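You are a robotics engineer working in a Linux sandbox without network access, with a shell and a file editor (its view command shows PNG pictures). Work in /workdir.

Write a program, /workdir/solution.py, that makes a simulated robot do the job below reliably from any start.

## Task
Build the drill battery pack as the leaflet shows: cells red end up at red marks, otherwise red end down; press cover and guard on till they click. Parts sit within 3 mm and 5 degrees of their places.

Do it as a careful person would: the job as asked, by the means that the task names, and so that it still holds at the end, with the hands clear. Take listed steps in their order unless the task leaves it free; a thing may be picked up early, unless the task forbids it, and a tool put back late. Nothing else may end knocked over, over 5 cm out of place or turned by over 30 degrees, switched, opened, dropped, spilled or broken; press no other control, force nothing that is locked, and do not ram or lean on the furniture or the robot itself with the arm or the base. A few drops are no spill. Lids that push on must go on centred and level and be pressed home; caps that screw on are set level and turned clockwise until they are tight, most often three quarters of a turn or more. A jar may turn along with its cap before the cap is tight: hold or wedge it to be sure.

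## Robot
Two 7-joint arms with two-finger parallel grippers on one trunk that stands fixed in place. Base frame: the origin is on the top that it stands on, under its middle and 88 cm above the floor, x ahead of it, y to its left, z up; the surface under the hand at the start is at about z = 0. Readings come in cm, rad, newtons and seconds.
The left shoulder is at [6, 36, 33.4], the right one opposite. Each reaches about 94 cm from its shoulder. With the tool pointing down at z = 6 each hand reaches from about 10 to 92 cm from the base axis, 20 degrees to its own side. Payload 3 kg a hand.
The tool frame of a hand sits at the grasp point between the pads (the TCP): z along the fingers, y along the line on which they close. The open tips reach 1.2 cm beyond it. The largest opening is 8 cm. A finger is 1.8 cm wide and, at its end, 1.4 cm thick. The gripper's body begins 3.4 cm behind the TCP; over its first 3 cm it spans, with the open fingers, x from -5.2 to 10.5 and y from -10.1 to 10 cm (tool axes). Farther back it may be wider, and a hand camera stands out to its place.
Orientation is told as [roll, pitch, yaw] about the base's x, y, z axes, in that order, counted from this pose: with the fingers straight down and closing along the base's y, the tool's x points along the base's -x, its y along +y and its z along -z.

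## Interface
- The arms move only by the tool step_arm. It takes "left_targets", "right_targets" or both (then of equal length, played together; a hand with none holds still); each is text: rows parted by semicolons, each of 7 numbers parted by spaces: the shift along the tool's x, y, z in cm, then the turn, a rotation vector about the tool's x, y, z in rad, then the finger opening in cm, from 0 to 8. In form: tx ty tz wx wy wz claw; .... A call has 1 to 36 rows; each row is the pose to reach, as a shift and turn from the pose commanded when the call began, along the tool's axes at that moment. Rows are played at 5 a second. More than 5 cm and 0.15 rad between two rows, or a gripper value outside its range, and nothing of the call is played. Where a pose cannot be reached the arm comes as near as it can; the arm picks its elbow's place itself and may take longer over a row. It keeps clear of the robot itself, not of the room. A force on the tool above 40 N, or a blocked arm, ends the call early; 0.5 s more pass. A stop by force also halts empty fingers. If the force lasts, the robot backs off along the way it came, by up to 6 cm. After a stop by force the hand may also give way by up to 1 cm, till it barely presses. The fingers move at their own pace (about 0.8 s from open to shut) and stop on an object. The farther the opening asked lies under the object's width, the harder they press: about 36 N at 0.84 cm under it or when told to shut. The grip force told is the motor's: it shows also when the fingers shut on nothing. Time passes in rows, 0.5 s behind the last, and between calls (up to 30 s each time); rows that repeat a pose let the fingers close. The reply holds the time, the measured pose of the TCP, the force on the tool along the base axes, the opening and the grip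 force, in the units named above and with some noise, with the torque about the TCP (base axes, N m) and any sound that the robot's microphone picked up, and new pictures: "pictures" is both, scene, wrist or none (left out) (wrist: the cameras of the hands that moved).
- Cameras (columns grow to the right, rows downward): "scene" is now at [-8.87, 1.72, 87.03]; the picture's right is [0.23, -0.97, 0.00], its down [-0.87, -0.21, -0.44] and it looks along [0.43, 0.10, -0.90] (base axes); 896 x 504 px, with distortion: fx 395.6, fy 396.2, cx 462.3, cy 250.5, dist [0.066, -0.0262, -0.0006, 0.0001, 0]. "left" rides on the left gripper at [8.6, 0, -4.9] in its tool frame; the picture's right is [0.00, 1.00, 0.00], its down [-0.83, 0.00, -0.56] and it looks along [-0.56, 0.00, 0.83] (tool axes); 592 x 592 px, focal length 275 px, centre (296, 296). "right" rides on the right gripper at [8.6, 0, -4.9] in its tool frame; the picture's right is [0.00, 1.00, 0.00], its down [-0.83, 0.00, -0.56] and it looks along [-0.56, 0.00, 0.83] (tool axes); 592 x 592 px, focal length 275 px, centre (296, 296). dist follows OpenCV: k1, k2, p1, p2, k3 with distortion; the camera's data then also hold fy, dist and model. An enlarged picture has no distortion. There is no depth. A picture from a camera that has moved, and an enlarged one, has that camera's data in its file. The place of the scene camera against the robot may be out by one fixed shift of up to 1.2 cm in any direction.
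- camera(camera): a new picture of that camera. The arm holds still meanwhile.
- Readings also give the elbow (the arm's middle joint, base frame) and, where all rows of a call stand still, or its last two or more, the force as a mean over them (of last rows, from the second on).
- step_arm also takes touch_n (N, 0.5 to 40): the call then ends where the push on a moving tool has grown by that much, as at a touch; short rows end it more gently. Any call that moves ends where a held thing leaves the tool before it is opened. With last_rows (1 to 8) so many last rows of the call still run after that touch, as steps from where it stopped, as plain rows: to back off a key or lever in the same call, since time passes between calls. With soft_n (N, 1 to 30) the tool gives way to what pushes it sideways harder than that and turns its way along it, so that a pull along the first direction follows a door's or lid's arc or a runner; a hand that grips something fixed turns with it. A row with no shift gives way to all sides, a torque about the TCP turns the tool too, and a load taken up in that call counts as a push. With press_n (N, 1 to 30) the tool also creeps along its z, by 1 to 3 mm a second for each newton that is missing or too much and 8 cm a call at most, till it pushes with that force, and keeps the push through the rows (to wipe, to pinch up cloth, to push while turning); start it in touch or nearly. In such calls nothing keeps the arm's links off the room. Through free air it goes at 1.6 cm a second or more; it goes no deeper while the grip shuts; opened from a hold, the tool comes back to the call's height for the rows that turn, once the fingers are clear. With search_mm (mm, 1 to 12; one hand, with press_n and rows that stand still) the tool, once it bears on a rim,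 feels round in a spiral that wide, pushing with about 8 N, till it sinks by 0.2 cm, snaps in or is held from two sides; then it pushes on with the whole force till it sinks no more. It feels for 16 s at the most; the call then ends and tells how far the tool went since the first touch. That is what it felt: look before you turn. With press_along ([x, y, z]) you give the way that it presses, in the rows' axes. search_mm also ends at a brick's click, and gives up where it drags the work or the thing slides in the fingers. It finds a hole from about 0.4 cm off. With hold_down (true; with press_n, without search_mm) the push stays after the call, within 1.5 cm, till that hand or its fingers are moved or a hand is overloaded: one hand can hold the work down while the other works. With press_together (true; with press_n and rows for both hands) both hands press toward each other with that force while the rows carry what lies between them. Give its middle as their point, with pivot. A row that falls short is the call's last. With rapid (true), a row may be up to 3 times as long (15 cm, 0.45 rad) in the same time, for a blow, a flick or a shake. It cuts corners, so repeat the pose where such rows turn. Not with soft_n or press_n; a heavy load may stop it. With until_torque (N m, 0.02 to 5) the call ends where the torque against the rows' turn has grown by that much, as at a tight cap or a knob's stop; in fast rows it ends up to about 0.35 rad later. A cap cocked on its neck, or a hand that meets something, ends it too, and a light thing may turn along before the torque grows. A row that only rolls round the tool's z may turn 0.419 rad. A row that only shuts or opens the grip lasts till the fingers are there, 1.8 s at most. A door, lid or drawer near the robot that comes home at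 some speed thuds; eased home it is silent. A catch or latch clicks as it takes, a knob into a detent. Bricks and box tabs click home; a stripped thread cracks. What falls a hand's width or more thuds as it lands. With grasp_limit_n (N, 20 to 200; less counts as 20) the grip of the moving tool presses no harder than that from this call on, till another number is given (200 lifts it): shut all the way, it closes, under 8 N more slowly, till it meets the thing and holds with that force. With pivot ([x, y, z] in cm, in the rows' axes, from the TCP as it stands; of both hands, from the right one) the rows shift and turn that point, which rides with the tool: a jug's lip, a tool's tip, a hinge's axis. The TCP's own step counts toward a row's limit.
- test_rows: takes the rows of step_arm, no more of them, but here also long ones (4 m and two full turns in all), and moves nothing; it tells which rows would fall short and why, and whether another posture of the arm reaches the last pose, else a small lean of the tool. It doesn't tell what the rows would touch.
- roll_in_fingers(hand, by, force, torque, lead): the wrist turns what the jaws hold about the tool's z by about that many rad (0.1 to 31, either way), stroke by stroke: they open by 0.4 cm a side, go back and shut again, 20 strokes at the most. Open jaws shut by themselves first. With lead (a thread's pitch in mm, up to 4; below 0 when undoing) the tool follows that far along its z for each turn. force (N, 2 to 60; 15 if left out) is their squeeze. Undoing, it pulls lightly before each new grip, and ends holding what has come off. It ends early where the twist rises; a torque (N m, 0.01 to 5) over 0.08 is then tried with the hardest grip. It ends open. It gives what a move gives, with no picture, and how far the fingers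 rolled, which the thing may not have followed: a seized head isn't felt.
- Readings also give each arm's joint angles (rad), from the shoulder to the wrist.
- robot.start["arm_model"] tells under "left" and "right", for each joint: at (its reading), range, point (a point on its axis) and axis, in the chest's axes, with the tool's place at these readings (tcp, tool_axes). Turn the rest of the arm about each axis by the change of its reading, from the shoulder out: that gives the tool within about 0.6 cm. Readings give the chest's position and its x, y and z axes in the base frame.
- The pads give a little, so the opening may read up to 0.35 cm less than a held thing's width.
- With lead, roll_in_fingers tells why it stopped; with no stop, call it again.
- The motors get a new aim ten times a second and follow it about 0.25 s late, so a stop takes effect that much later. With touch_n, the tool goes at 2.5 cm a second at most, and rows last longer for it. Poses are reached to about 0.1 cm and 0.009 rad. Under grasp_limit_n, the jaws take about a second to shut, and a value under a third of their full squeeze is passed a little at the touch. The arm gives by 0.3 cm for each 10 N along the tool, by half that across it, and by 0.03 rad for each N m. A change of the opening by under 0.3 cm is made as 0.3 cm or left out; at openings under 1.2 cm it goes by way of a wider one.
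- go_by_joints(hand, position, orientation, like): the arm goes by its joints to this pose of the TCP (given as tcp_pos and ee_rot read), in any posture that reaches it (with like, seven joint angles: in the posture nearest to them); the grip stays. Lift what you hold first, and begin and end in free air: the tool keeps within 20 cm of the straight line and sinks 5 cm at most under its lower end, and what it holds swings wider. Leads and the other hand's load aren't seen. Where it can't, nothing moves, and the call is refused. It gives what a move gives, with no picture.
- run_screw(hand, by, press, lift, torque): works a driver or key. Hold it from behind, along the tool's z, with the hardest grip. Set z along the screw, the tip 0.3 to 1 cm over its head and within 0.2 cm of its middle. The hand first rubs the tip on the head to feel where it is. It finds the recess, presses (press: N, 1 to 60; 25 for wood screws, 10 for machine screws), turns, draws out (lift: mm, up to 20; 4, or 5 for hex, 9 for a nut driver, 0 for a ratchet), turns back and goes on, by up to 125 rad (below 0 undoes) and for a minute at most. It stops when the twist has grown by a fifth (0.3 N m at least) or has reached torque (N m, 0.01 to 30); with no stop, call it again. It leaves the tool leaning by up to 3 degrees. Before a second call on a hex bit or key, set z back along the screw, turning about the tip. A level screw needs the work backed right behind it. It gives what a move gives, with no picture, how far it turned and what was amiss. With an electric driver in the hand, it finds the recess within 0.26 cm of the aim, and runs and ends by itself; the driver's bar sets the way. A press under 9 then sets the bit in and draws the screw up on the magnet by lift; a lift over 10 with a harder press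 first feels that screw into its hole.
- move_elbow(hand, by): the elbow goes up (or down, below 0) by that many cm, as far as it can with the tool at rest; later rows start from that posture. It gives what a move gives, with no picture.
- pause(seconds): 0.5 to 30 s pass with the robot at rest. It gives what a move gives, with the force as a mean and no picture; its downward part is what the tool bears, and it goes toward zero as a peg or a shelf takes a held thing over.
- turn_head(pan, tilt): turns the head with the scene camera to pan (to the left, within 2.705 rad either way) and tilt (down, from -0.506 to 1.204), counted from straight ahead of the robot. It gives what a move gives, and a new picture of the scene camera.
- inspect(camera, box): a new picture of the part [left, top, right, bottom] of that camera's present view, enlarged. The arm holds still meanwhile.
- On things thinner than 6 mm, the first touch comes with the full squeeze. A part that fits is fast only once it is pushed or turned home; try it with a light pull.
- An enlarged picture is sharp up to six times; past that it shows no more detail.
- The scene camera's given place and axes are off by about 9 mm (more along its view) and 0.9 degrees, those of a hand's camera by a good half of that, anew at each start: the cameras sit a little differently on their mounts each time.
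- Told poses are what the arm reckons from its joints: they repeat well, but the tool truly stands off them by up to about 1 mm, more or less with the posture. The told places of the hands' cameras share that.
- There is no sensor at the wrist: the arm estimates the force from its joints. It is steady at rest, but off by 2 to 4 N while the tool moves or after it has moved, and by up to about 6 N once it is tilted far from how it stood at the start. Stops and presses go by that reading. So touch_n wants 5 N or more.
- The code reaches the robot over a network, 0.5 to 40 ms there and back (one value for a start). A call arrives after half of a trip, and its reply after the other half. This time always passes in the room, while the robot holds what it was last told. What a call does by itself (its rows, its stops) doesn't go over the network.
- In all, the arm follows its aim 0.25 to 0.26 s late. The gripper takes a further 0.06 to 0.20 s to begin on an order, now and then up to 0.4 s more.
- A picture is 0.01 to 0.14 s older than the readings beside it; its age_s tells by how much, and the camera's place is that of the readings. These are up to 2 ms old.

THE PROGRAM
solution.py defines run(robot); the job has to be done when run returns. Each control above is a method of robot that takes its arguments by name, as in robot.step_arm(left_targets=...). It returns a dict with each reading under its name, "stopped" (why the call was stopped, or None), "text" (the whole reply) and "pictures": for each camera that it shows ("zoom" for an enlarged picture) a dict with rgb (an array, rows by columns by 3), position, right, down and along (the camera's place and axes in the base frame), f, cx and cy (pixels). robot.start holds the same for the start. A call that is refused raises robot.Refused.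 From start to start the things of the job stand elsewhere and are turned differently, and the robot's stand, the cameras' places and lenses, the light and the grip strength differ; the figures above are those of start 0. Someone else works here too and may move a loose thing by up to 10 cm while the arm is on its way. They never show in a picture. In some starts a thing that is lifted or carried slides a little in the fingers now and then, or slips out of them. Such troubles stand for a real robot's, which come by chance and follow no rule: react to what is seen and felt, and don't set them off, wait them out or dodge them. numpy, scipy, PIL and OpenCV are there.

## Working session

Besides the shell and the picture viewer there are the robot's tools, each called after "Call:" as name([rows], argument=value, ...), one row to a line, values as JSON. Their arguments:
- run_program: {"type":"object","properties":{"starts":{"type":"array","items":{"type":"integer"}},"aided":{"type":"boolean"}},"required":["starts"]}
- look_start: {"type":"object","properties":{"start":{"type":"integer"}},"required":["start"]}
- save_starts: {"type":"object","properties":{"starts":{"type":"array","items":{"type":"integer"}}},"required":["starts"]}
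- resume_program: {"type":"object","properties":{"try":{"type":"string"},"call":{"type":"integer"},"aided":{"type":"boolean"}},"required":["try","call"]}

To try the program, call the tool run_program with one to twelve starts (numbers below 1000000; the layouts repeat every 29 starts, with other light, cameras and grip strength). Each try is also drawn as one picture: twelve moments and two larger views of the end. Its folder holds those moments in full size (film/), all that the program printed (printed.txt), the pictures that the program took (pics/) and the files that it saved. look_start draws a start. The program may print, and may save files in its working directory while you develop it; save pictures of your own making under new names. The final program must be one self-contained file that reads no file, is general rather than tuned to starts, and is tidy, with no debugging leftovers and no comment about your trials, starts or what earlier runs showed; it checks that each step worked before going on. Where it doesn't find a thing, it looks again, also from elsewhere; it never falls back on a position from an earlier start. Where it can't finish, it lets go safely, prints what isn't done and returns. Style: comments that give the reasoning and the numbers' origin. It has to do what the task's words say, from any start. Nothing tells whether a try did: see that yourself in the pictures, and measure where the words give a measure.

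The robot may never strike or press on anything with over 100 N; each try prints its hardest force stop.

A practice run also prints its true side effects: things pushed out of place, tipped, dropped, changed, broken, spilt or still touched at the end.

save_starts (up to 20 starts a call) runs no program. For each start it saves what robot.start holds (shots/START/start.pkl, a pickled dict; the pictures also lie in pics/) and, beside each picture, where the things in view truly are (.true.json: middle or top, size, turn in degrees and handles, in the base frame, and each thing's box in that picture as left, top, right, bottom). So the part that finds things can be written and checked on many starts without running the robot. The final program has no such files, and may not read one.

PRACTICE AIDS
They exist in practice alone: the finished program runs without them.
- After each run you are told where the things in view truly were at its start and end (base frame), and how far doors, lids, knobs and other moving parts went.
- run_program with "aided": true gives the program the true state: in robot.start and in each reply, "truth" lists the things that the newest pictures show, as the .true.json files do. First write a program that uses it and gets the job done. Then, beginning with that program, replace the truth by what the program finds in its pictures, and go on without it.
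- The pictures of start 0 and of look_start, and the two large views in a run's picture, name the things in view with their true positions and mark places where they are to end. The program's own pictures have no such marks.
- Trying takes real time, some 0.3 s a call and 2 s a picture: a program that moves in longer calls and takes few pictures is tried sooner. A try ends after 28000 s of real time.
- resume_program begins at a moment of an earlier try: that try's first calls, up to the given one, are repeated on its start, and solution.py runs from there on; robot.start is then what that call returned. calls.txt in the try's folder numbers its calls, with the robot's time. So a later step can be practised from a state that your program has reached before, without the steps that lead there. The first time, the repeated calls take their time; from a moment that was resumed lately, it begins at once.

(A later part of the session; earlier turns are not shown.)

```bash
cd /workdir && cp bak/final_A.py solution.py && cat src/f_job.py | sed -n 1,360p
```

```text
# ---------------------------------------------------------------- the job

# Heights of the parts' frames in the finished pack, over the case's top face.
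SEATS = {'cell': 0.15, 'plate': 2.3, 'cover': -1.1, 'guard': 6.1}
# How far over its seat a part is measured in the hand: clear of the pack even if it has slid and tipped.
HOVERS = {'cell': 6, 'plate': 5, 'cover': 11, 'guard': 3}
# A part that stops higher than this over its seat has caught on a rim.
CAUGHT = {'cell': 0.5, 'plate': 0.35, 'cover': 0.9, 'guard': 0.9}
TOUCH = 8                           # N; the force reading wanders by up to 4 N while the tool moves
CLEAR = 16                          # at this height the hand is over all parts, and still under the shoulders

# Where the hands look from: x and y from the case's middle, z, yaw, pitch. Close-ups of the case
# from three sides calibrate the camera; wide views from both long sides of the board show the parts,
# and slanting ones from its two ends show how high the things behind it are.
FIRST_LOOKS = {'left': [(38, 19, 28, 0, 0.4), (38, 5, 34, 0, 0.4), (38, 32, 38, 0, 0.4)],
               'right': [(36, 2, 30, 0, 0.3), (36, -15, 34, 0, 0.3), (36, 20, 34, 0, 0.3)]}
CLOSE_UPS = {'left': [(9, -5, 17, 0, 0.5), (6, -6, 20, -PI / 2, 0), (7, -3, 20, -PI, 0)],
             'right': [(6, -7, 14, 0, 0.6), (3.6, 0.4, 16, PI / 2, 0), (-0.8, 0, 16, PI, 0)]}
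WIDE_VIEWS = {'left': [(13, 24, 34, -PI, 0.1), (10, 34, 38, -0.7 * PI, 0.2), (8, 28, 36, 0, 0.4), (1, 27, 46, 0, 0.45)],
              'right': [(13, 13, 30, PI, 0.1), (11.5, -5, 30, PI, 0), (10, -26, 30, 0.8 * PI, 0), (0, -22, 38, 0, 0.45),
                        (-2, 8, 38, 0, 0.45)]}
TOP_VIEW = (6, 0, 20, 0, 0.6)       # at this pitch the camera looks straight down
# Two rows of places along the bench. Seen from so many sides, the things on it show their true outlines.
LOOKOUTS = [(x, y) for y in range(-12, 73, 12) for x in (FAR_SIDE - 20, FAR_SIDE - 8)]


class Lost(Trouble):
    """A part is not where it was thought to be."""


class Job:
    def __init__(self, robot):
        self.robot = robot
        self.arms = self.right, self.left = Arm(robot, 'right'), Arm(robot, 'left')
        self.scene, self.red_up = None, {}              # red_up tells each pocket's mark, by (column, row)
        self.avoid = []                                 # the stands at which something went wrong
        self.unclicked = []                             # parts that are in place but have not clicked

    def other(self, arm):
        return self.left if arm is self.right else self.right

    # -- getting about

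    def glide(self, arm, *goals, **options):
        arrived = arm.glide(*goals, **options)
        self.check_load(arm)
        return arrived

    def check_load(self, arm):
        if arm.load and arm.opening < arm.hold.width - 0.7:
            part, arm.load = arm.load, None
            raise Lost(f'the {part.kind} slipped out of the {arm.side} hand')

    def outfit(self, arm):
        """Points on a hand and on its load, which may have slid, in the tool frame."""
        if not arm.load:
            return np.r_[HAND_POINTS, finger_points(arm.grip)]
        load = apply(arm.hold.frame, skin(arm.load.kind, 0.8))
        return np.r_[HAND_POINTS, finger_points(arm.hold.width), load + (0, 0, 1.5)]

    def way_up(self, arm, height):
        """The poses by which a hand gets to a height: up over the parts, away from the bases, and on."""
        low, porch = max(arm.aim[2, 3], CLEAR), arm.porch(arm.aim)
        return at_height(arm.aim, low), at_height(porch, low), at_height(porch, max(low, height))

    def swing_over(self, arm, goal, joints=None):
        """Lifts the hand and swings it above the goal at the lowest clear height; returns whether there is one."""
        other, points = self.other(arm), self.outfit(arm)
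        chart = Chart(self.scene, [arm.load, other.load]) if self.scene else None
        beside = cKDTree(apply(other.tool, self.outfit(other)))

        def clear(first, last, needed):
            path = np.linspace(first, last, 3 + int(14 * abs(last - first).max()))
            tools = arm.forward(path)[0]
            swept = apply_all(tools, points)
            under_way = np.linalg.norm(tools[:, None, :2, 3] - tools[[0, -1], :2, 3], axis=2).min(1) > 12
            if chart:
                links = arm.link_points(path)
                if needed < 4:                          # at a pinch only the machines count, not all that is unseen
                    links[links[..., 0] < FAR_SIDE - 10, 2] = np.inf
                free = chart.room(links) > 0            # the links may start too near to something, but must leave it
                if chart.room(swept).min() < needed or not free[free.argmax():].all():
                    return False
            return (not (swept[under_way, :, 0] > FAR_SIDE).any()
                    and beside.query(swept.reshape(-1, 3), distance_upper_bound=2)[0].min() > 2)

        refused, low, porch = set(), max(goal[2, 3], CLEAR), arm.porch(goal)
        for needed, height in product((4, 2), (CLEAR, 22, 30, 40)):
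            way, end = self.way_up(arm, height), at_height(porch, max(low, height))
            rising = length(way[-1] - arm.aim) > 0.3
            first, last = arm.posture(way[-1], arm.joints) if rising else arm.joints, arm.posture(end, joints)
            if first is None or last is None or height in refused or not clear(first, last, needed):
                continue
            if rising and not arm.can_glide(*way):
                continue
            arm.parked = False
            if rising and not self.glide(arm, *way, pace=4):
                raise Trouble(f'the {arm.side} hand was stopped on its way up')
            if not clear(arm.joints, last, needed):     # the arm has chosen another posture than was foreseen
                continue
            arrived = arm.swing(end, last)
            self.check_load(arm)
            if arrived and length(porch - goal) > 0.3:
                arrived = self.glide(arm, at_height(porch, low), at_height(goal, low))
            if arrived:
                return True
            if arrived is not None:
                raise (Lost if arm.reply['stopped'] else Trouble)(f'the {arm.side} hand did not get where it was sent')
            refused.add(height)
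        return False

    def slant_up(self, arm):
        """Rises aslant, in the clearest direction, where the robot's own body bars the way straight up."""
        if not self.scene or arm.can_glide(*self.way_up(arm, 30)):
            return
        chart, points = Chart(self.scene, [arm.load]), self.outfit(arm)
        ends = [shift(*6 * way[:2, 0], rise) @ arm.aim for rise in (8, 3) for way in spun(np.eye(4), 8)]
        rooms = [chart.room(apply_all(np.linspace(arm.aim, end, 9)[1:], points), 0).min() for end in ends]
        for room, end in sorted(zip(rooms, ends), key=lambda pair: -pair[0]):
            if room and arm.can_glide(end, at_height(end, max(30, end[2, 3]))):
                self.glide(arm, end, pace=1, touch_n=TOUCH)
                return

    def detours(self, arm, goal, joints):
        """Takes the hand, step by step, to places from which a swing to the goal may be clear.

        Where one swing would go too wide, it does its turning close to the robot, and it comes and goes to
        places near the machines from the front.
        """
        hub = 34, 0.45 * arm.pivots[0, 1], 38
        before, after = ([(pose((36, tool[1, 3], 30), tool[:3, :3]), posture)] * int(tool[0, 3] > 40)
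                         for tool, posture in ((arm.aim, arm.joints), (goal, joints)))
        for stop in (*before, (pose(hub, arm.aim[:3, :3]), arm.joints), (pose(hub, goal[:3, :3]), joints),
                     *after, (pose(hub, DOWN), None)):
            yield self.swing_over(arm, *stop)
        self.slant_up(arm)                              # a straight line stays narrow, and ends in a better place
        yield self.glide(arm, *self.way_up(arm, 30), pose(hub, arm.aim[:3, :3]))
        yield arm.untwist()

    def travel(self, arm, goal, joints=None):
        """Brings the hand above the goal."""
        if not (self.swing_over(arm, goal, joints)
                or any(self.swing_over(arm, goal, joints) for _ in self.detours(arm, goal, joints))):
            raise Trouble(f'the {arm.side} hand has no clear way')

    def park(self, arm):
        """Takes an arm high up and out to its own side."""
        if not arm.parked:
            self.travel(arm, tool_pose((28, 1.55 * arm.pivots[0, 1], 48)))
            arm.parked = True

    def bring(self, stand, rise=0):
        """Brings a hand above its stand, by this much at least, with the other one out of the way."""
        self.park(self.other(stand.arm))
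        self.travel(stand.arm, shift(z=rise) @ stand.tool, stand.joints)

    # -- looking

    def visit(self, arm, spot, origin, lift=0):
        """Goes to a looking place; returns whether it could."""
        x, y, z, yaw, pitch = spot
        self.park(self.other(arm))
        try:
            self.travel(arm, tool_pose((origin[0] + x, origin[1] + y, z + lift), yaw, pitch))
        except Trouble:
            return False
        return True

    def calibrate(self, arm, lift):
        """Finds the case, and from it the camera's mount and white balance. Returns the wide views taken.

        The close-ups give the mount's place. Its roll shows best in the wide views, which lie far apart.
        """
        for spot in FIRST_LOOKS[arm.side]:
            if arm.case is None and self.visit(arm, spot, (0, 0), lift):
                first = arm.look()
                arm.case = find_case(first, (spot[0] - 6, spot[1]), 30)
        if arm.case is None:
            raise Trouble('the case is nowhere to be seen')
        sightings, misses = [], []

        def sight(view):
            rough = find_case(view, arm.case[:2, 3], 10)
            if rough is not None:
                seen, share = fit_part([view], 'case', rough, [1, 1, 1, 0.1, 0.1, 0.1], (0.5, 0.25, 0.12, 0.08))
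                if share > 0.7:
                    sightings.append((view, inverse(view.frame) @ seen))
                    arm.case, miss = calibrate(arm.camera, sightings)
                    misses.append(miss)
            return view

        sight(first)
        close = [sight(arm.look(apply(arm.case, block((-9, 9), (-5, 5), (0, 0), 20))))
                 for spot in CLOSE_UPS[arm.side] if self.visit(arm, spot, arm.case[:2, 3], lift)]
        wide = [first] + [sight(view) for view in self.look_around(arm, lift)]
        if len(close) < 2 or len(sightings) < 4 or misses[-1] > 0.12:
            raise Trouble(f'the {arm.side} camera could not be calibrated')
        colours = mark_colours(close, arm.case)
        self.red_up = {pocket: green < 0.6 * red for pocket, (red, green, _) in colours.items()}
        white = np.median([colour for pocket, colour in colours.items() if not self.red_up[pocket]], axis=0)
        arm.camera.balance = np.float32(white.mean() / white)
        return wide

    def look_around(self, arm, lift):
        return [arm.look() for spot in WIDE_VIEWS[arm.side] if self.visit(arm, spot, arm.case[:2, 3], lift)]

    def survey(self, lift):
        """The first look at everything. The start pictures count too."""
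        for arm in self.arms:
            arm.case, arm.camera = None, Camera()
        views = [arm.view(self.robot.start['pictures'][arm.side]) for arm in self.arms
                 if length(arm.tool[:3, 3] - self.robot.start[arm.side + '_tcp_pos']) < 0.01]
        for arm in self.arms:                           # straight back, away from the machines
            if arm.aim[0, 3] > 40:
                arm.glide(shift(x=38 - arm.aim[0, 3]) @ arm.aim, pace=4)
        for arm in (self.left, self.right):
            views += self.calibrate(arm, lift)
        self.scene = Scene(self.right.case)
        self.find_parts(views, [])

    def find_parts(self, views, known):
        """Finds the loose parts anew, other than the known ones; returns whether none is missing."""
        scene = self.scene
        scene.parts = list(known)
        for kind, count in COUNTS.items():
            scene.find(views, kind, count - sum(part.kind == kind for part in [*scene.packed.values(), *known]))
        scene.carve(views)
        return len(scene.parts) + len(scene.packed) == sum(COUNTS.values())

    def check_cells(self):
        """Sees from above which pockets are filled rightly, and returns the cells that are upside down."""
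        arm, wrong = self.right, []
        if not self.visit(arm, TOP_VIEW, arm.case[:2, 3]):
            raise Trouble('the case cannot be looked into')
        views = [arm.look(apply(arm.case, block((-9, 9), (-5, 5), (0, 3), 20)))]
        for pocket, red_up in self.red_up.items():
            seat = self.seats(pocket)[0]
            upright = shift(*seat[:3, 3])
            # Each end shows its colour in a ring round its contact. Blur takes up to half of the thin green one.
            green, red = (shown(views, apply(upright, ring((radius + CELL_R) / 2, CELL_HALF)), colour) > 0.3
                          for radius, colour in zip(CONTACT_R, ('green', 'red')))
            contact = apply(upright, ring(0.25, CELL_HALF))
            if (red or green) and shown(views, contact, 'grey') - shown(views, contact, 'dark') < 0.5:
                continue                                # a dropped cell lies across the pocket and hides it
            self.scene.packed.pop(pocket, None)
            if red if red_up else green:
                self.scene.packed[pocket] = Part('cell', seat)
            elif red or green:
                wrong.append(Part('cell', seat @ turn(x=PI)))
        return wrong

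    def look_again(self, failures):
        """A new survey, a little higher each time. The second arm joins in if a part is missing or trouble lasts."""
        wrong = [] if 'plate' in self.scene.packed else self.check_cells()
        views = []
        for arm in self.arms:
            views += self.look_around(arm, 2 * (failures - 1))
            if self.find_parts(views, wrong) and failures < 2:
                break
        if failures == 3:                               # a part may lie close up to something
            for place in LOOKOUTS:
                self.look_down_on(*place)

    def look_down_on(self, x, y):
        """Looks at a place from high above it, which shows best how much room there is round it."""
        eyes = spun(shift(min(x, FAR_SIDE - 8), y, 44) @ turn(x=PI), 8)
        tools = eyes @ inverse(pose(CAMERA_PLACE, CAMERA_AXES))
        tools = tools[apply_all(tools, HAND_TOP)[:, 0, 0] < FAR_SIDE - 10]      # the wrist stays off the machines
        stand = bare_stand(self.arms, tools, 8, Chart(self.scene))
        if stand.arm:
            self.bring(stand)
            self.scene.carve([stand.arm.look()])

    def find_held(self, viewer, holder):
        """Measures where the holder's part sits in its fingers, for it may have slid and tipped.

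        Returns whether the part could be made out.
        """
        kind, tool, held = holder.load.kind, holder.tool, holder.hold.frame
        points = apply(tool @ held, skin(kind, 0.8))
        view = viewer.look(np.r_[points + 1, points - (1, 1, 2)])
        reaches, axes = (0.6, 0.3, 0.15, 0.08), tool[:3, :3]
        if kind == 'guard':
            # It is too small to show how far it has tipped, so it only passes if it has not moved.
            # From so near, glare and shade may spoil its colour, so it may pass by its edges alone.
            spread = [0.15, 0.05, 0.15, 0.005, 0.01, 0.005]
            best = max((fit_part([view], kind, tool @ held, spread, reaches[1:], axes, coloured=coloured)
                        for coloured in (True, False)), key=lambda each: each[1])
            found = best[1] > (0.8 if viewer is holder else 0.5)        # from the other hand, a finger hides one side
        else:
            # Pads that hold it well leave it free only to move along their faces. Mostly it has not moved at all.
            spread = [0.5, 0.08, 0.5, 0.01, 0.2, 0.01]
            fits = [fit_part([view], kind, tool @ held, spread, reaches[first:], axes) for first in (2, 0)]
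            best = fits[int(fits[1][1] > fits[0][1] + 0.02)]
            for sag, across, pivot, along in product((0, 0.15, -0.15), (0, 0.7, -0.7), (0, 0.25, -0.25), (0, 0.7, 1.4)):
                if best[1] < 0.75:
                    guess = tool @ turn(x=sag, y=pivot) @ shift(across, 0, along) @ held
                    fit = fit_part([view], kind, guess, [0.5, 0.3, 0.5, 0.1, 0.2, 0.03], reaches, axes)
                    best = max(best, fit, key=lambda each: each[1])
            found = best[1] > 0.5
        frame = best[0]
        if kind == 'cell':                              # blur thickens so slim a thing: it looks up to 2.5 % nearer
            ray = (frame - view.frame)[:3, 3]
            nearer = (tool @ held - frame)[:3, 3] @ ray / (ray @ ray)
            frame = shift(*ray * np.clip(nearer, 0, 0.025)) @ frame
        if found:
            holder.hold = holder.hold._replace(frame=inverse(tool) @ frame)
        return found

    # -- taking and leaving

    def reach(self, part, stand):
        """Looks at a part from just above, in case it has been moved, and brings the fingers down beside it.

        Returns the hold that they will have.
        """
        arm, hold = stand.arm, stand.hold
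        self.bring(stand, 6)
        arm.grip = hold.opening
        if not arm.glide(shift(z=6) @ stand.tool, hold=1):
            raise Trouble(f'the {arm.side} hand did not get above the {part.kind}')
        view = arm.look()
        frame, share = self.scene.refit(view, part)
        if share < 0.5 or length(frame[:3, 3] - part.frame[:3, 3]) > 1.5:
            raise Lost(f'the {part.kind} is not where it was')
        exact = frame @ inverse(part.frame) @ stand.tool
        back = (stand.tool - exact)[:3, 3]              # where room is tight, the pads may be up to 0.4 off instead
        part.frame = frame
        self.scene.carve([view])
        chart = Chart(self.scene)
        for slack in np.linspace(0, back * min(1, 0.4 / max(length(back), 0.01)), 4):
            stand = best_stand(arm, hold, [shift(*slack) @ exact @ hold.frame], arm.grip, chart)
            if stand.arm:
                break
        if not stand.arm or not arm.can_glide(shift(z=5) @ stand.tool, stand.tool):
            raise Trouble(f'there is no room to take the {part.kind} this way')
        if not arm.glide(shift(z=5) @ stand.tool, stand.tool, pace=1, hold=1, touch_n=TOUCH):
            raise Lost(f'the {arm.side} hand touched something on its way to the {part.kind}')
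        x, _, z = between(stand.tool, exact)[:3]        # along y the fingers bring it to the middle
        return hold._replace(frame=shift(x, 0, z) @ hold.frame)

    def shove(self, part, stand, move):
        """Pushes a part aside, slowly so that it does not roll on."""
        arm = stand.arm
        self.avoid.append((arm.side, stand.tool))
        self.reach(part, stand)
        start, way = arm.aim, unit(move)
        arm.glide(shift(*move + way * RUN_UP) @ start, pace=0.25, hold=1, touch_n=TOUCH)
        part.frame = shift(*way * max((arm.tool - start)[:3, 3] @ way - RUN_UP, 0)) @ part.frame
        if not arm.glide(shift(*-way) @ arm.aim, shift(*-way) @ shift(z=6) @ arm.aim, pace=1):
            raise Lost(f'the {arm.side} hand did not get clear of the {part.kind}')
        self.avoid.pop()

    def grasp(self, arm, part, hold):
        arm.set_grip(0)
        over = 0.2                                      # the pads give, so the opening reads low rather than high
        if part.kind == 'guard' and hold.gap >= LOOSE:  # it may stay askew, up to its diagonal, and slip square later
            hold, over = hold._replace(width=2 * min(GUARD_HALF)), 1.6
```

```bash
cd /workdir && cat src/f_job.py | sed -n 360,700p
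```

```text
            hold, over = hold._replace(width=2 * min(GUARD_HALF)), 1.6
        elif part.kind == 'guard' and abs(arm.opening - hold.width) > 0.22:
            # Its sides differ by only 0.4, so the fingers tell better than a picture which they have.
            hold = hold._replace(frame=hold.frame @ turn(z=PI / 2), width=2 * sum(GUARD_HALF) - hold.width)
        if not -0.4 < arm.opening - hold.width < over:
            arm.set_grip(hold.opening)
            raise Lost(f'the {arm.side} hand did not get hold of the {part.kind}')
        arm.load, arm.hold, arm.first_hold = part, hold, hold

    def draw_out(self, arm):
        """Takes the load out sideways where it cannot go straight up."""
        raised = shift(z=BOARD_TOP + 0.3) @ arm.aim
        move = sidestep(raised, arm.hold, arm.load.kind, Chart(self.scene, [arm.load]))
        if move.any() and not self.glide(arm, raised, shift(*move) @ raised, pace=0.5, touch_n=TOUCH):
            raise Trouble(f'the {arm.load.kind} touched something on its way out')

    def let_go(self, arm, retreat, gap):
        part, arm.load = arm.load, None
        part.frame = arm.tool @ arm.hold.frame
        arm.set_grip(max(arm.hold.width, arm.opening) + gap)
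        if not arm.glide(retreat, pace=2):
            raise Lost(f'the {arm.side} hand did not get clear of the {part.kind}')

    def hand_over(self, giver):
        """Passes a part to the other hand, which takes it by its free end."""
        taker, part = self.other(giver), giver.load
        for give, take in meetings(giver, taker, Chart(self.scene, [part]))[:8]:
            try:
                self.bring(give)
                self.travel(taker, take.tool @ shift(z=-7), take.joints)
                break
            except Lost:
                raise
            except Trouble:
                continue
        else:
            raise Trouble('the hands cannot meet')
        taker.grip = take.hold.opening
        if not (self.glide(giver, give.tool) and taker.glide(take.tool @ shift(z=-5), hold=1)):
            raise Trouble('the hands did not meet')
        planned = give.tool @ giver.hold.frame
        if not self.find_held(taker, giver):
            taker.glide(take.tool @ shift(z=-7))
            raise Trouble(f'the {part.kind} cannot be made out in the {giver.side} hand')
        tool = giver.tool @ giver.hold.frame @ inverse(planned) @ take.tool
        try:
            if not taker.glide(tool @ shift(z=-3), tool, pace=0.6, hold=1, touch_n=TOUCH):
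                raise Trouble('the taking hand touched something')
            self.grasp(taker, part, take.hold)
        except Trouble:
            taker.glide(tool @ shift(z=-7))
            raise
        self.let_go(giver, giver.aim @ shift(z=-7), WIDE)
        self.park(giver)

    def stand_for(self, arm, goals):
        """The best stand for setting the load down at one of the goals."""
        # The last 0.3 cm are left to touch, so fingertips that come a little low are no obstacle.
        stand = best_stand(arm, arm.hold, shift(z=0.3) @ np.array(goals), arm.hold.width + NARROW / 2,
                           Chart(self.scene, [arm.load]), avoid=self.avoid)
        if not stand.arm:
            raise Trouble(f'the {arm.side} hand has no room to set the {arm.load.kind} down')
        return stand._replace(tool=shift(z=-0.3) @ stand.tool)

    def hover(self, arm, above):
        if not self.glide(arm, at_height(above, max(arm.aim[2, 3], above[2, 3])), above):
            raise Trouble(f'the {arm.side} hand did not get the {arm.load.kind} above its place')

    def bring_above(self, arm, goals):
        """Carries the load over the best of the goals and returns the tool's pose for setting it exactly there."""
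        kind, trim = arm.load.kind, arm.case @ inverse(self.scene.case)     # each arm has its own small errors of place
        stand = self.stand_for(arm, goals)
        self.bring(stand, HOVERS[kind])
        for _ in range(3):                              # a part that hangs loosely tips again when it is righted
            self.hover(arm, shift(z=HOVERS[kind]) @ trim @ stand.tool)
            if not self.find_held(arm, arm):
                raise Trouble(f'the {kind} cannot be made out in the {arm.side} hand')
            seat = stand.tool @ stand.hold.frame
            tool = seat @ inverse(arm.hold.frame)
            change = length(between(stand.tool, tool) * (1, 1, 1, 8, 8, 8))
            if change > 0.3:                            # more than the chart's margins cover
                stand = self.stand_for(arm, [seat])
            if change < 0.6:
                return trim @ tool
        raise Trouble(f'the {kind} does not stay put in the {arm.side} hand')

    def lower(self, arm, tool):
        """Lowers the load to a pose of the tool, or until it touches; returns how far above it stopped."""
        self.glide(arm, at_height(tool, arm.aim[2, 3] - 0.5), shift(z=-0.15) @ tool, pace=0.45, touch_n=TOUCH)
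        return arm.tool[2, 3] - tool[2, 3]

    def set_aside(self, arm, goals):
        """Sets the load down on bare wood, by touch."""
        part = arm.load
        try:
            stand = self.stand_for(arm, goals)
        except Trouble:                                 # it has slid into an awkward hold, and the wood will right it
            arm.hold = arm.first_hold
            stand = self.stand_for(arm, goals)
        self.avoid.append((arm.side, stand.tool))
        self.bring(stand, 5)
        self.hover(arm, shift(z=5) @ stand.tool)
        if self.lower(arm, stand.tool) > 2.5:           # more than any slide accounts for
            raise Lost(f'the {part.kind} met something before it was down')
        self.avoid.pop()
        self.let_go(arm, shift(z=5) @ arm.aim, WIDE)
        part.frame = stand.tool @ arm.hold.frame
        if part.kind == 'guard' and part.frame[2, 2] > 0:
            spot = part.frame[:2, 3]
            part.frame = shift(*spot, BOARD_TOP * self.scene.inside(BOARD, spot)) @ turn(z=heading(part.frame))

    def seats(self, step):
        """The poses of a part that finish a step."""
        case = self.scene.case
        if step in self.red_up:
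            column, row = step
            pocket = case @ shift(column * PITCH, row * ROW, SEATS['cell'])
            return spun(pocket @ turn(x=0 if self.red_up[step] else PI), 4)
        if step == 'guard':
            return spun(case @ shift(TOWER_X, 0, SEATS[step]), 2)
        return [case @ shift(z=SEATS[step])]

    def fit_in(self, arm, step):
        """Lowers the load into its seat by touch, feeling for the way in where it catches."""
        part, clicks = arm.load, arm.clicks
        for _ in range(3):
            tool = self.bring_above(arm, self.seats(step))
            if self.lower(arm, tool) > CAUGHT[part.kind]:
                arm.push(10, 3, search_mm=3)
                self.check_load(arm)
            if arm.tool[2, 3] - tool[2, 3] < CAUGHT[part.kind]:
                break
        else:
            raise Trouble(f'the {part.kind} does not go in')
        fast = step in ('cover', 'guard') and self.press_home(arm, clicks)
        self.let_go(arm, at_height(arm.aim, max(CLEAR, arm.aim[2, 3] + 6)), NARROW)
        if part.kind != 'cell' and not fast:            # the cells are looked at together
            self.confirm(arm, part)
        self.scene.parts.remove(part)
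        self.scene.packed[step] = Part(part.kind, self.seats(step)[0])
        if step in ('cover', 'guard') and not fast:
            self.unclicked.append(step)
            self.press_on_top(step)

    def press_home(self, arm, clicks):
        """Presses harder and harder until there is one more click than so many; returns whether there is."""
        for force in (20, 30, 30):
            if arm.clicks == clicks:
                arm.push(force, 8)
        if arm.clicks == clicks:                        # 30 N is the most to be asked for; each further mm adds 3 N
            arm.glide(shift(z=-0.25) @ arm.aim, pace=0.05, hold=3)
        arm.push(3, 8)                                  # else the hand would spring down when it lets go
        return arm.clicks > clicks

    def press_on_top(self, kind):
        """Presses a part home with shut fingertips, which cannot slide along it as a grip can."""
        x, top = (-1, COVER_TOP) if kind == 'cover' else (0, GUARD_TOP)     # beside the cover's chimney
        spot = self.scene.packed[kind].frame @ tool_pose((x, 0, top + TIP + 3))
        stand = bare_stand(self.arms, spun(spot, 4), 0, Chart(self.scene))
        if not stand.arm:
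            raise Trouble(f'no hand can press on the {kind}')
        arm, clicks = stand.arm, stand.arm.clicks
        self.bring(stand)
        arm.set_grip(0)
        on_top = arm.glide(stand.tool) and self.lower(arm, shift(z=-3) @ stand.tool) < 1.5
        fast = arm.clicks > clicks or on_top and self.press_home(arm, clicks)    # a light fit clicks at the touch
        arm.glide(shift(z=3) @ stand.tool)
        if not fast:
            raise Trouble(f'the {kind} does not click')
        self.unclicked.remove(kind)

    def confirm(self, arm, part):
        """Looks whether a part that has been let go sits at its place, rather than on a pin or a rim."""
        seat, view = arm.case @ inverse(self.scene.case) @ self.seats(part.kind)[0], arm.look()
        frame, share = seat, 0.0
        for rise, lean in ((0, 0), (1, 0), (0.5, 0.07), (0.5, -0.07), (2, 0)):
            if share < 0.7:
                fit = fit_part([view], part.kind, seat @ shift(z=rise) @ turn(y=lean), [0.3] * 3 + [0.05] * 3,
                               (0.6, 0.3, 0.15, 0.1))
                frame, share = max((frame, share), fit, key=lambda each: each[1])
        if share < 0.5 and shown([view], apply(seat, probes(part.kind, -0.3)), SHAPES[part.kind][0][5]) < 0.3:
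            raise Lost(f'the {part.kind} is not on the pack')
        if share > 0.6 and length(between(seat, frame) * (1, 1, 1, 5, 5, 5)) > CAUGHT[part.kind] + 0.15:
            part.frame = frame
            raise Trouble(f'the {part.kind} sits askew')

    # -- the steps

    def fetch(self, route):
        """Takes a route's part into the hand that is to set it down, and returns that arm."""
        _, part, pick, place = route
        self.avoid.append((pick.arm.side, pick.tool))
        self.grasp(pick.arm, part, self.reach(part, pick))
        self.draw_out(pick.arm)
        if place.arm is not pick.arm:
            self.hand_over(pick.arm)
        self.avoid.pop()
        return place.arm

    def plan(self, scene, parts, step, limit=WORST_COST):
        """The best route for a step, or None; and the free spots, if it first leads to one of those.

        Any grip will do for such a detour. For the guard it often pays, for the others only where nothing else does.
        """
        direct = best_route(self.arms, scene, parts, self.seats(step), self.avoid, limit)
        limit = (direct.cost if direct else limit) - DETOUR_COST
        if limit > 0 and (step == 'guard' or not direct):
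            spots = free_spots(self.arms, scene, parts[0], anyhow=parts[0].kind == 'cell')
            aside = best_route(self.arms, scene, parts, spots, self.avoid, limit, exact=False)
            if aside:
                return aside._replace(cost=aside.cost + DETOUR_COST), spots
        return direct, None

    def plan_shove(self, parts, step):
        """The shove that opens the best route for a step, or None."""
        best, limit = None, WORST_COST
        for part in parts:
            frame = part.frame
            for stand, move in shoves(self.arms, self.scene, part, self.avoid):
                part.frame = shift(*move) @ frame
                route, _ = self.plan(self.scene, [part], step, limit - stand.cost)
                part.frame = frame
                if route:
                    best, limit = (part, stand, move), stand.cost + route.cost
        return best

    def move_out(self, part, spots, limit=WORST_COST):
        """Takes a part to one of the spots, if that costs less than the limit."""
        route = best_route(self.arms, self.scene, [part], spots, self.avoid, limit, exact=False)
        if route:
            self.set_aside(self.fetch(route), spots)

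    def free_tucked(self):
        """Moves out what lies under something, for the hand needs the room over the empty case to draw it back."""
        chart = Chart(self.scene, self.scene.parts)
        for part in self.scene.parts:
            points = apply(part.frame, skin(part.kind, 0.8))
            if headroom(points, points[:, 2].max() + 2, chart) < 3 and not self.scene.inside(JIG, part.frame[:3, 3]):
                self.move_out(part, free_spots(self.arms, self.scene, part, anyhow=True))

    def free_guard(self):
        """Moves the guard to an open spot beforehand, if the covered pack would stand in the hand's way."""
        for guard in [part for part in self.scene.parts if part.kind == 'guard']:
            later = copy(self.scene)
            later.packed = {**later.packed, 'cover': Part('cover', self.seats('cover')[0])}
            spots = free_spots(self.arms, later, guard)
            later.parts = [guard]
            route, _ = self.plan(later, [guard], 'guard')
            self.move_out(guard, spots, (route.cost if route else WORST_COST) - DETOUR_COST - 1)    # it has to gain 1

    def do(self, step):
        """Puts one part into the pack. One that lies awkwardly is first shoved aside or set down better."""
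        kind = 'cell' if step in self.red_up else step
        for _ in range(5):
            parts = [part for part in self.scene.parts if part.kind == kind]
            if not parts:
                raise Lost(f'there is no {kind} to be seen')
            # What lies on the pack is in the way, so it comes first.
            parts = [part for part in parts if self.scene.inside(JIG, part.frame[:3, 3], -1)] or parts
            route, spots = self.plan(self.scene, parts, step)
            for part in parts:
                if not route:
                    self.look_down_on(*part.frame[:2, 3])
                    route, spots = self.plan(self.scene, [part], step)
            shove = not route and self.plan_shove(parts, step)      # the last resort, for the part may only turn
            if shove:
                self.shove(*shove)
            elif not route:
                raise Lost(f'no hand can take the {kind}')
            elif spots:
                self.set_aside(self.fetch(route), spots)
            else:
                return self.fit_in(self.fetch(route), step)
        raise Trouble(f'the {kind} cannot be brought to the pack')

    def steps_left(self):
        """The leaflet's steps that are not done: back row, front row, plate, cover, guard."""
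        back = int(np.sign(self.scene.case[0, 1]))      # the row that is farther from the robot
        steps = [(column, row) for row in (back, -back) for column in range(-2, 3)] + ['plate', 'cover', 'guard']
        return [step for step in steps if step not in self.scene.packed]

    def build(self):
        """Works through the steps. After a trouble, what is held is put down and what is lost is looked for."""
        failures, lost = 0, False
        for _ in range(60):                             # the 13 steps, with plenty of repeats
            try:
                if not self.scene:
                    self.survey(2 * failures)
                for arm in self.arms:
                    if arm.load:
                        self.set_aside(arm, free_spots(self.arms, self.scene, arm.load, anyhow=True))
                if lost:
                    self.look_again(failures)
                    lost = False
                if not self.scene.packed and failures < 4:
                    self.free_tucked()
                if self.steps_left()[0] == 'plate':
                    if self.check_cells() or self.steps_left()[0] != 'plate':
                        raise Lost('a cell is not in its pocket as marked')
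                    if failures < 4:
                        self.free_guard()
                self.do(self.steps_left()[0])
                failures = 0
            except Exception as trouble:                # a refused call, or a picture that upsets a fit, counts too
                failures, lost = failures + 1, bool(self.scene) and (lost or type(trouble) is not Trouble)
                print(f'Trouble: {trouble}.')
            if failures == 8 or self.scene and not self.steps_left():
                break

    def withdraw(self, arm):
        """Leaves the hand empty and clear. A part that is still held goes down on whatever is under it."""
        try:
            if arm.load:
                start = arm.aim
                self.lower(arm, at_height(start, TIP))
                self.let_go(arm, start, WIDE)
            self.park(arm)
        except (Trouble, self.robot.Refused) as trouble:
            print(f'Trouble: {trouble}.')

    def report(self):
        if not self.scene:
            return 'Not done: the whole pack.'
        left = self.steps_left()
        cells = sum(step in self.red_up for step in left)
        missing = ([f'{cells} of the cells'] * (cells > 0) + [f'the {step}' for step in left[cells:]]
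                   + [f"the {kind}'s click" for kind in self.unclicked])
        return f"Not done: {', '.join(missing)}." if missing else 'The pack is built.'


def run(robot):
    job = Job(robot)
    job.build()
    for arm in job.arms:
        job.withdraw(arm)
    print(job.report())
```

```bash
cd /workdir && cat src/e_plan.py
```

```text
# ---------------------------------------------------------------- planning

# A way to hold a part: its pose in the tool frame, its width between the pads, how much wider the
# fingers open to take it, and a cost.
Hold = namedtuple('Hold', 'frame width gap cost')
Hold.opening = property(lambda hold: min(hold.width + hold.gap, 8))
# A pose of one arm for taking or leaving a part.
Stand = namedtuple('Stand', 'cost arm hold tool joints')
NOWHERE = Stand(np.inf, None, None, None, None)
# Which part to move, and the stands at which that begins and ends.
Route = namedtuple('Route', 'cost part pick place')

# Room for the fingertips along a cell: half its length, and less than stands out of a pocket.
CELL_GRIP = 2.2
# Gaps. With the narrow one a finger fits between the two rows of cells, the loose one spans the
# guard's diagonal, and the full one opens the hand all the way.
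NARROW, WIDE, LOOSE, FULL = 0.6, 1.4, 2.6, 8
PITCHES = (0, 0.25, -0.25, -0.35, 0.45, -0.45, -0.53, 0.65, 0.75)
# Costs for keeping none, one, two, ... of the chart's margins.
FINGER_COSTS = np.array([np.inf, 1.5, 0.6, 0.1, 0, 0])
HAND_COSTS = np.array([np.inf, 8, 3, 1, 0.3, 0])
HANDOVER_COST, DETOUR_COST, WORST_COST = 2.5, 3, 30
# A finger that pushes a part starts this far short of it, and moves it by once or twice the width
# of the box on the hand's back.
RUN_UP, SHOVES = 0.5, (3.5, 7.0)


def tip_depth(pitch):
    """How far the fingertips' lowest edge lies under the TCP, with 0.25 to spare."""
    return TIP * np.cos(pitch) + 0.9 * abs(np.sin(pitch)) + 0.25


def cell_hold(red_free, lean=0.0, offset=0.0, grip=CELL_GRIP):
    """A cell held by one end; the other end leans this far from the tool's z, away from the camera."""
    frame = turn(y=-lean) @ shift(offset, 0, CELL_HALF - grip + tip_depth(lean)) @ turn(x=0 if red_free else PI)
    return Hold(frame, 2 * CELL_R, WIDE, 0.0)


def box_of(guard):
    """The guard as a box on whichever face it lies: its middle in its own frame, z turned up, and its half size."""
    axes = max((turn(x=x * PI / 2, y=y * PI / 2) for x, y in ((0, 0), (2, 0), (1, 0), (-1, 0), (0, 1), (0, -1))),
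               key=lambda axes: (guard.frame @ axes)[2, 2])
    return middle('guard') @ axes, abs(axes[:3, :3].T) @ (*GUARD_HALF, GUARD_TOP / 2)


def box_hold(box, half, quarter, pitch=0.0, rise=0.0, back=0.0):
    """A box held from above, 2 deep at most. The grip may be higher, or set back to where the hand leans."""
    place = back * np.sign(pitch), 0, max(half[2] - 2, tip_depth(pitch) - half[2]) + rise
    return Hold(inverse(box @ turn(z=quarter * PI / 2) @ tool_pose(place, 0, pitch)), 2 * half[1 - quarter % 2], WIDE,
                4 * pitch ** 2 + 4 * rise + 2.5 * back)


def holds(part):
    """The ways to hold a part as it lies. Leaning gains reach and room; a deep grip outlasts a slide."""
    if part.kind == 'cell' and part.upright:
        ways = [cell_hold(part.frame[2, 2] < 0, lean)._replace(cost=4 * lean ** 2 + 2 * (lean < 0))
                for lean in (0, 0.25, -0.2, 0.45, -0.45, 0.65)]
    elif part.kind == 'cell':
        pitches, grips = (0, 0.15, 0.25, 0.32, 0.36, 0.4, 0.44, 0.6, 0.8), (2.6, CELL_GRIP, 1.9, 1.6)
        ways = [cell_hold(red_free, PI / 2 - pitch, tip_depth(pitch) - CELL_R + rise, grip)
                ._replace(cost=2 * pitch ** 2 + 4 * rise + 2 * abs(CELL_GRIP - grip))
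                for pitch, rise, grip, red_free in product(pitches, (0, 0.3, 0.5), grips, (False, True))]
    elif part.kind == 'guard':
        box, half = box_of(part)                        # on its side it is taken high, to be set down foot first
        ways = [box_hold(box, half, quarter, pitch, rise + 1.5 * (half[2] - GUARD_TOP / 2), back)
                for pitch, rise, back, quarter in product(PITCHES, (0, 0.35, 0.6), (0, 0.8, 1.5), range(4))
                if pitch or not back]
    else:
        x, half, _, low, high, _ = SHAPES[part.kind][-1]    # the tower or the chimney
        ways = [box_hold(shift(x, 0, (low + high) / 2), (*half, (high - low) / 2), quarter, pitch)
                for pitch, quarter in product(PITCHES, range(4))]
    rolls = part.kind == 'cell' and not part.upright
    extra = {NARROW: 3, LOOSE: 3, FULL: 4} if rolls or part.kind == 'guard' else {NARROW: 3}
    ways += [way._replace(gap=gap, cost=way.cost + cost) for gap, cost in extra.items() for way in ways]
    if rolls:
        # Of a cell that has rolled up to something only the ends are free. Set back by 1, the pads of
        # a hand that leans well over still reach past their middles.
        by_ends = [box_hold(turn(y=-PI / 2), (CELL_HALF, CELL_R, CELL_R), quarter, pitch, back=back)
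                   for pitch, back, quarter in product(PITCHES, (0, 0.5, 1), (1, 3)) if back < 2.5 * abs(pitch) + 0.1]
        ways += [way._replace(cost=way.cost + 4) for way in by_ends]
    return ways


def alike(part, hold):
    """The poses as which a part can be taken from above with this hold, and their costs.

    A cell looks the same in many. And fingers that are wide apart may come down askew or off to
    one side, where the hand has more room, since they turn and sweep a light part as they close.
    """
    ways = [(part.frame, 0)]
    if part.kind == 'cell' and part.upright:
        ways = [(frame, 0) for frame in spun(part.frame, 24)]
    elif part.kind == 'cell':
        level = part.frame @ turn(z=np.arctan2(-part.frame[2, 1], -part.frame[2, 0]))   # its x points down
        yaws = {LOOSE: (0.2, -0.2, 0.4, -0.4), FULL: (0, 0.08, -0.08, 0.16, -0.16)}.get(hold.gap, (0,))
        ways = [(level @ turn(x=yaw) @ turn(z=roll), 6 * yaw ** 2) for yaw in yaws for roll in (0, 0.08, -0.08)]
    elif part.kind == 'guard' and hold.gap >= LOOSE:    # far askew, it would jam on two corners and spring out later
        box = box_of(part)[0]
        now = part.frame @ box
        may_tip = hold.gap == FULL and now[2, 2] < 0.99     # it leans on an edge, and is swept
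        ways = [(shift(*now[:3, 3]) @ turn(z=heading(now) + yaw) @ inverse(box), 24 * yaw ** 2 + 4 * may_tip)
                for yaw in np.linspace(-0.6, 0.6, 13)]
    if hold.gap == FULL:
        aside = ((hold.opening - hold.width) / 2 - RUN_UP) * hold.frame[1, :3]          # along the tool's y
        ways = [(frame @ shift(*share * aside), cost) for frame, cost in ways for share in (0.6, -0.6, 1, -1)]
    return zip(*ways)


def catches_more(scene, part, hold, frames):
    """For each of a part's frames, whether the closing fingers would catch a neighbour as well."""
    near = [apply(other.frame, skin(other.kind, 0.8)) for other in scene.parts
            if other is not part and length(other.frame[:2, 3] - part.frame[:2, 3]) < 16]
    if hold.gap < LOOSE or not near:
        return False
    points = apply_all(hold.frame @ np.linalg.inv(frames), np.concatenate(near))
    return (abs(points) < (1, hold.opening / 2, TIP)).all(-1).any(-1)


def stand_costs(tools, opening, chart):
    """The costs of poses of the tool for coming close to things."""
    return (FINGER_COSTS[chart.room(apply_all(tools, finger_points(opening)), 0)]
            + HAND_COSTS[chart.room(apply_all(tools, HAND_POINTS))])


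def headroom(points, height, chart):
    """How many of the chart's margins stay clear straight above these points, from a height on."""
    return chart.room(np.maximum(points, (-np.inf, -np.inf, height)), 0)


def sidestep(tool, hold, kind, chart):
    """The level shift that takes a part, just raised, from under whatever hangs over it or the shut fingers."""
    load, hand = apply(tool @ hold.frame, skin(kind, 0.8)), apply(tool, HAND_POINTS)
    held = np.r_[load, apply(tool, finger_points(hold.width))]
    best, most = np.zeros(3), (headroom(held, load[:, 2].max(), chart), np.inf)
    for distance, way in product((1.2, 2.4, 3.6), spun(np.eye(4), 16)) if most[0] < 3 else ():
        move = distance * way[:3, 0]
        rooms = chart.room(held + move, 0), chart.room(hand + np.linspace(0, move, 7)[1:, None], 0).min()
        if (min(rooms), max(rooms)) > most:
            best, most = move, (min(rooms), max(rooms))
    return best


def best_stand(arm, hold, frames, opening, chart, limit=WORST_COST, avoid=(), extras=0):
    """The cheapest clear and reachable pose with the held part at one of the frames, which may cost extras.

    Room is quick to look up and postures are slow to find, so the search goes in the order of
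    room and ends where no later pose can gain 0.4 on the best one.
    """
    tools = np.reshape(frames, (-1, 4, 4)) @ inverse(hold.frame)
    span = np.linalg.norm(apply_all(tools, arm.flange[None])[:, 0] - arm.pivots[0], axis=1)
    possible = (span < 86) & (tools[:, 2, 2] < 0.9)     # stretched out, the arm spans 86 to its flange
    tools, span = tools[possible], span[possible]
    if not len(tools):
        return NOWHERE
    costs = (stand_costs(tools, opening, chart) + arm.crowding(tools)
             + np.broadcast_to(extras, possible.shape)[possible]
             + 4 * np.maximum(tools[:, 2, 2], 0)                                # pointing up, the wrist hangs low
             + 0.1 * (1 - tools[:, :3, 0] @ arm.aim[:3, 0]))                    # a short turn is quicker
    for side, tried in avoid:                           # after a failure, another turn of the hand, then the other arm
        if side == arm.side:
            costs += 5 * (np.linalg.norm((tools - tried) * (5, 5, 5, 1), axis=(1, 2)) < 2.5)
            costs += 2 * (np.linalg.norm(tools[:, :3, 3] - tried[:3, 3], axis=1) < 4)
    best = NOWHERE
    for k in np.argsort(costs + 0.01 * abs(span - 50)):
        if costs[k] + 0.4 > min(best.cost, limit):
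            break
        strain, joints = arm.descent(tools[k], chart, min(best.cost, limit) - costs[k])
        if joints is not None:
            best = Stand(costs[k] + strain, arm, hold, tools[k], joints)
    return best


def bare_stand(arms, tools, opening, chart, avoid=()):
    """The cheapest of these poses for either empty hand."""
    return min((best_stand(arm, Hold(np.eye(4), opening, 0, 0), tools, opening, chart, avoid=avoid) for arm in arms),
               key=lambda stand: stand.cost)


def free_end(kind, hold):
    """1 if a held part's z points away from the hand, else -1."""
    return np.sign(hold.frame[:3, 2] @ (hold.frame @ middle(kind))[:3, 3])


def other_end(kind, hold):
    """How the second hand holds a part that it has taken by the free end.

    On the guard it has the other two sides. On a cell 0.4 is left between the hands' fingertips.
    """
    if kind == 'guard':
        return box_hold(middle(kind), (*GUARD_HALF, GUARD_TOP / 2), int(abs(hold.frame[1, 1]) > 0.7))
    way = free_end(kind, hold)
    tips = way * apply(inverse(hold.frame), [(-0.9, 0, TIP), (0.9, 0, TIP)])[:, 2]
    return cell_hold(way < 0, grip=min(CELL_GRIP, CELL_HALF - tips.max() - 0.15))


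def best_route(arms, scene, parts, goals, avoid, limit=WORST_COST, exact=True):
    """The cheapest route of one of the parts to one of the goals, or None.

    If the two stands are of different arms, the part changes hands in between, which turns it over.
    """
    chart, best, places = Chart(scene), None, {}

    def place_for(arm, hold):
        key = arm.side, hold.frame.round(3).tobytes()
        if key not in places:
            places[key] = best_stand(arm, hold, goals, hold.width + NARROW / 2, chart)
        return places[key]

    def serves(part, hold):
        # The guard is too small to show its lean in the fingers, so for the pack it is taken level, square and centred.
        return not exact or part.kind != 'guard' or (part.frame[2, 2] > 0.997 and hold.gap < LOOSE
                                                     and length(inverse(hold.frame)[:2, 3]) < 0.1)

    def changes_hands(part, hold):
        if part.kind == 'cell' and hold.width == 2 * CELL_R:        # held across, it has a free end
            return False, True
        return [part.kind == 'guard' and part.frame[2, 2] < -0.7]

    parts = sorted(parts, key=lambda part: length(part.frame[:2, 3] - scene.case[:2, 3]))
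    options = [(hold.cost + HANDOVER_COST * (giver is not taker), part, hold, giver, taker)
               for part in parts for hold in holds(part) for giver, taker in product(arms, arms)
               if serves(part, hold) and (giver is not taker) in changes_hands(part, hold)]
    for cost, part, hold, giver, taker in sorted(options, key=lambda option: option[0]):
        if cost + 0.4 > limit:
            break
        place = place_for(taker, hold if giver is taker else other_end(part.kind, hold))
        cost += place.cost
        if cost + 0.4 < limit:
            frames, extras = alike(part, hold)
            extras = np.where(catches_more(scene, part, hold, frames), np.inf, extras)
            pick = best_stand(giver, hold, frames, hold.opening, chart, limit - cost, avoid, extras)
            if pick.arm:
                limit = cost + pick.cost
                best = Route(limit, part, pick, place)
    return best


def shoves(arms, scene, part, avoid):
    """The stands from which one finger of the open hand can push a part aside, each with the way it goes.

    The hand is then off to one side, and higher than in a grip, the more so as it rolls onto that
    finger. So it keeps clear of what hangs over the part.
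    """
    if part.kind in ('plate', 'cover') or part.kind == 'cell' and part.upright:
        return []
    chart, found = Chart(scene, [part]), []
    centre = (part.frame @ middle(part.kind))[:3, 3]
    for way in spun(shift(*centre) @ turn(z=heading(scene.case)), 12):      # the push goes along its y
        body = apply(inverse(way) @ part.frame, skin(part.kind, 0.8))
        # The fingertip's lowest corner pushes, best low down and at the part's middle. A finger's
        # face lies 4 from the hand's middle, and its back 5.4.
        options = list(product((0, 0.8, -0.8), (-0.5, -0.15, 0.2), ((4, 0), (4, 0.3), (-5.4, 0)), (0, PI), PITCHES))
        tools = np.array([way @ shift(x, body[:, 1].min() - RUN_UP, z) @ turn(x=roll)
                          @ tool_pose((0, face, 0), yaw, pitch) @ shift(0.9 * np.sign(pitch), 0, -TIP)
                          for x, z, (face, roll), yaw, pitch in options])
        costs, worst = np.array([0.5 * abs(x) + z + 0.5 + 2 * roll for x, z, (_, roll), _, _ in options]), 0
        for distance in np.arange(0, RUN_UP + max(SHOVES) + 0.1, 0.5):
            moved = shift(*distance * way[:3, 1])
            worst = np.maximum(worst, stand_costs(moved @ tools, 8, chart))
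            if distance - RUN_UP in SHOVES and chart.room(apply(moved @ way, 0.5 * body), 0):   # room for the part too
                least = (costs + worst).min()
                stand = bare_stand(arms, tools[costs + worst < least + 0.5], 8, chart, avoid)
                if stand.arm:
                    found.append((stand._replace(cost=max(stand.cost, least)), (distance - RUN_UP) * way[:3, 1]))
    return found


def meetings(giver, taker, chart):
    """Pairs of stands, the easiest first, at which the taker has the free end of the giver's load."""
    hold = other_end(giver.load.kind, giver.hold)
    body = cKDTree(apply(inverse(giver.hold.frame), HAND_POINTS))
    rolls = [roll for roll in (0, PI)                   # the hands stay 1.5 cm apart
             if body.query(apply(turn(z=roll) @ inverse(hold.frame), HAND_POINTS))[0].min() > 1.5]
    # The free end points across to the taker's side, midway between the two arms.
    across = np.sign(taker.pivots[0, 1]) * free_end(giver.load.kind, giver.hold)
    found = []
    for slope, slant, (x, z) in product((0, 0.5, -0.5), (0, 0.5, -0.5), ((38, 30), (34, 32))):
        if sum(give.cost + take.cost < 2.5 for give, take in found) > 3:
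            break
        for frame in spun(shift(x, 0, z) @ turn(z=slant) @ turn(x=slope - across * PI / 2), 8):
            give = best_stand(giver, giver.hold, [frame], 4, chart, 5)
            if give.arm:
                take = best_stand(taker, hold, [frame @ turn(z=roll) for roll in rolls], 4, chart, 5)
                if take.arm:
                    found.append((give, take))
    return sorted(found, key=lambda pair: pair[0].cost + pair[1].cost)


def free_spots(arms, scene, part, anyhow=False):
    """Poses for a part on level wood, where a hand can take it again: fit for use, or else anyhow."""
    chart = Chart(scene, [part])
    grid = apply(at_height(scene.case, 0), block((-40, 44), (-6, 22), (0, 0), 1.5))
    axes = turn(z=heading(scene.case))
    half = np.add(SHAPES[part.kind][0][1], 0.5 if part.kind in ('plate', 'cover') else 1.3)
    plan = grid[:, None] + apply(axes, block((-half[0], half[0]), (-half[1], half[1]), (0.3, 0.3), 0.8))
    on_board = scene.inside(BOARD, plan)
    grid[:, 2] = BOARD_TOP * on_board.any(1)
    plan[..., 2] += grid[:, 2:]
    grid = grid[(chart.room(plan, 0) > 1) & (on_board.all(1) == on_board.any(1))]
    turns = [np.array([shift(*spot) for spot in grid]) @ way @ tool_pose((0, 0, tip_depth(0))) for way in spun(axes, 4)]
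    costs = np.minimum([stand_costs(tools, 5, chart) + np.min([arm.crowding(tools) for arm in arms], 0)
                        for tools in turns], 3)
    # The best turn of the hand counts most. Among equal spots, the one midway between the arms wins.
    costs = 3 * costs.min(0) + costs.sum(0) + np.linalg.norm(grid[:, :2] - (36, 5), axis=1) / 15
    spots = []
    for spot in grid[np.argsort(costs)]:
        if len(spots) < 4 and all(length(spot - other) > 5 for other in spots):
            spots.append(spot)
    rests = [turn()]
    if part.kind == 'cell':
        rests += [turn(x=PI)] + [turn(y=PI / 2)] * anyhow
    elif part.kind == 'guard' and abs(part.frame[2, 2]) < 0.7:  # from its side it is stood on one edge, and falls flat
        rests = [way @ turn(x=0.6) @ inverse(way) for way in spun(turn(), 4)]
    elif part.kind == 'guard' and anyhow:
        rests += [turn(x=PI)]
    rests = [shift(z=-apply(rest, skin(part.kind, 0.8))[:, 2].min()) @ rest for rest in rests]
    return [frame @ rest for spot in spots for rest in rests
            for frame in spun(shift(*spot) @ axes, 12 if part.kind in ('cell', 'guard') else 2)]
```

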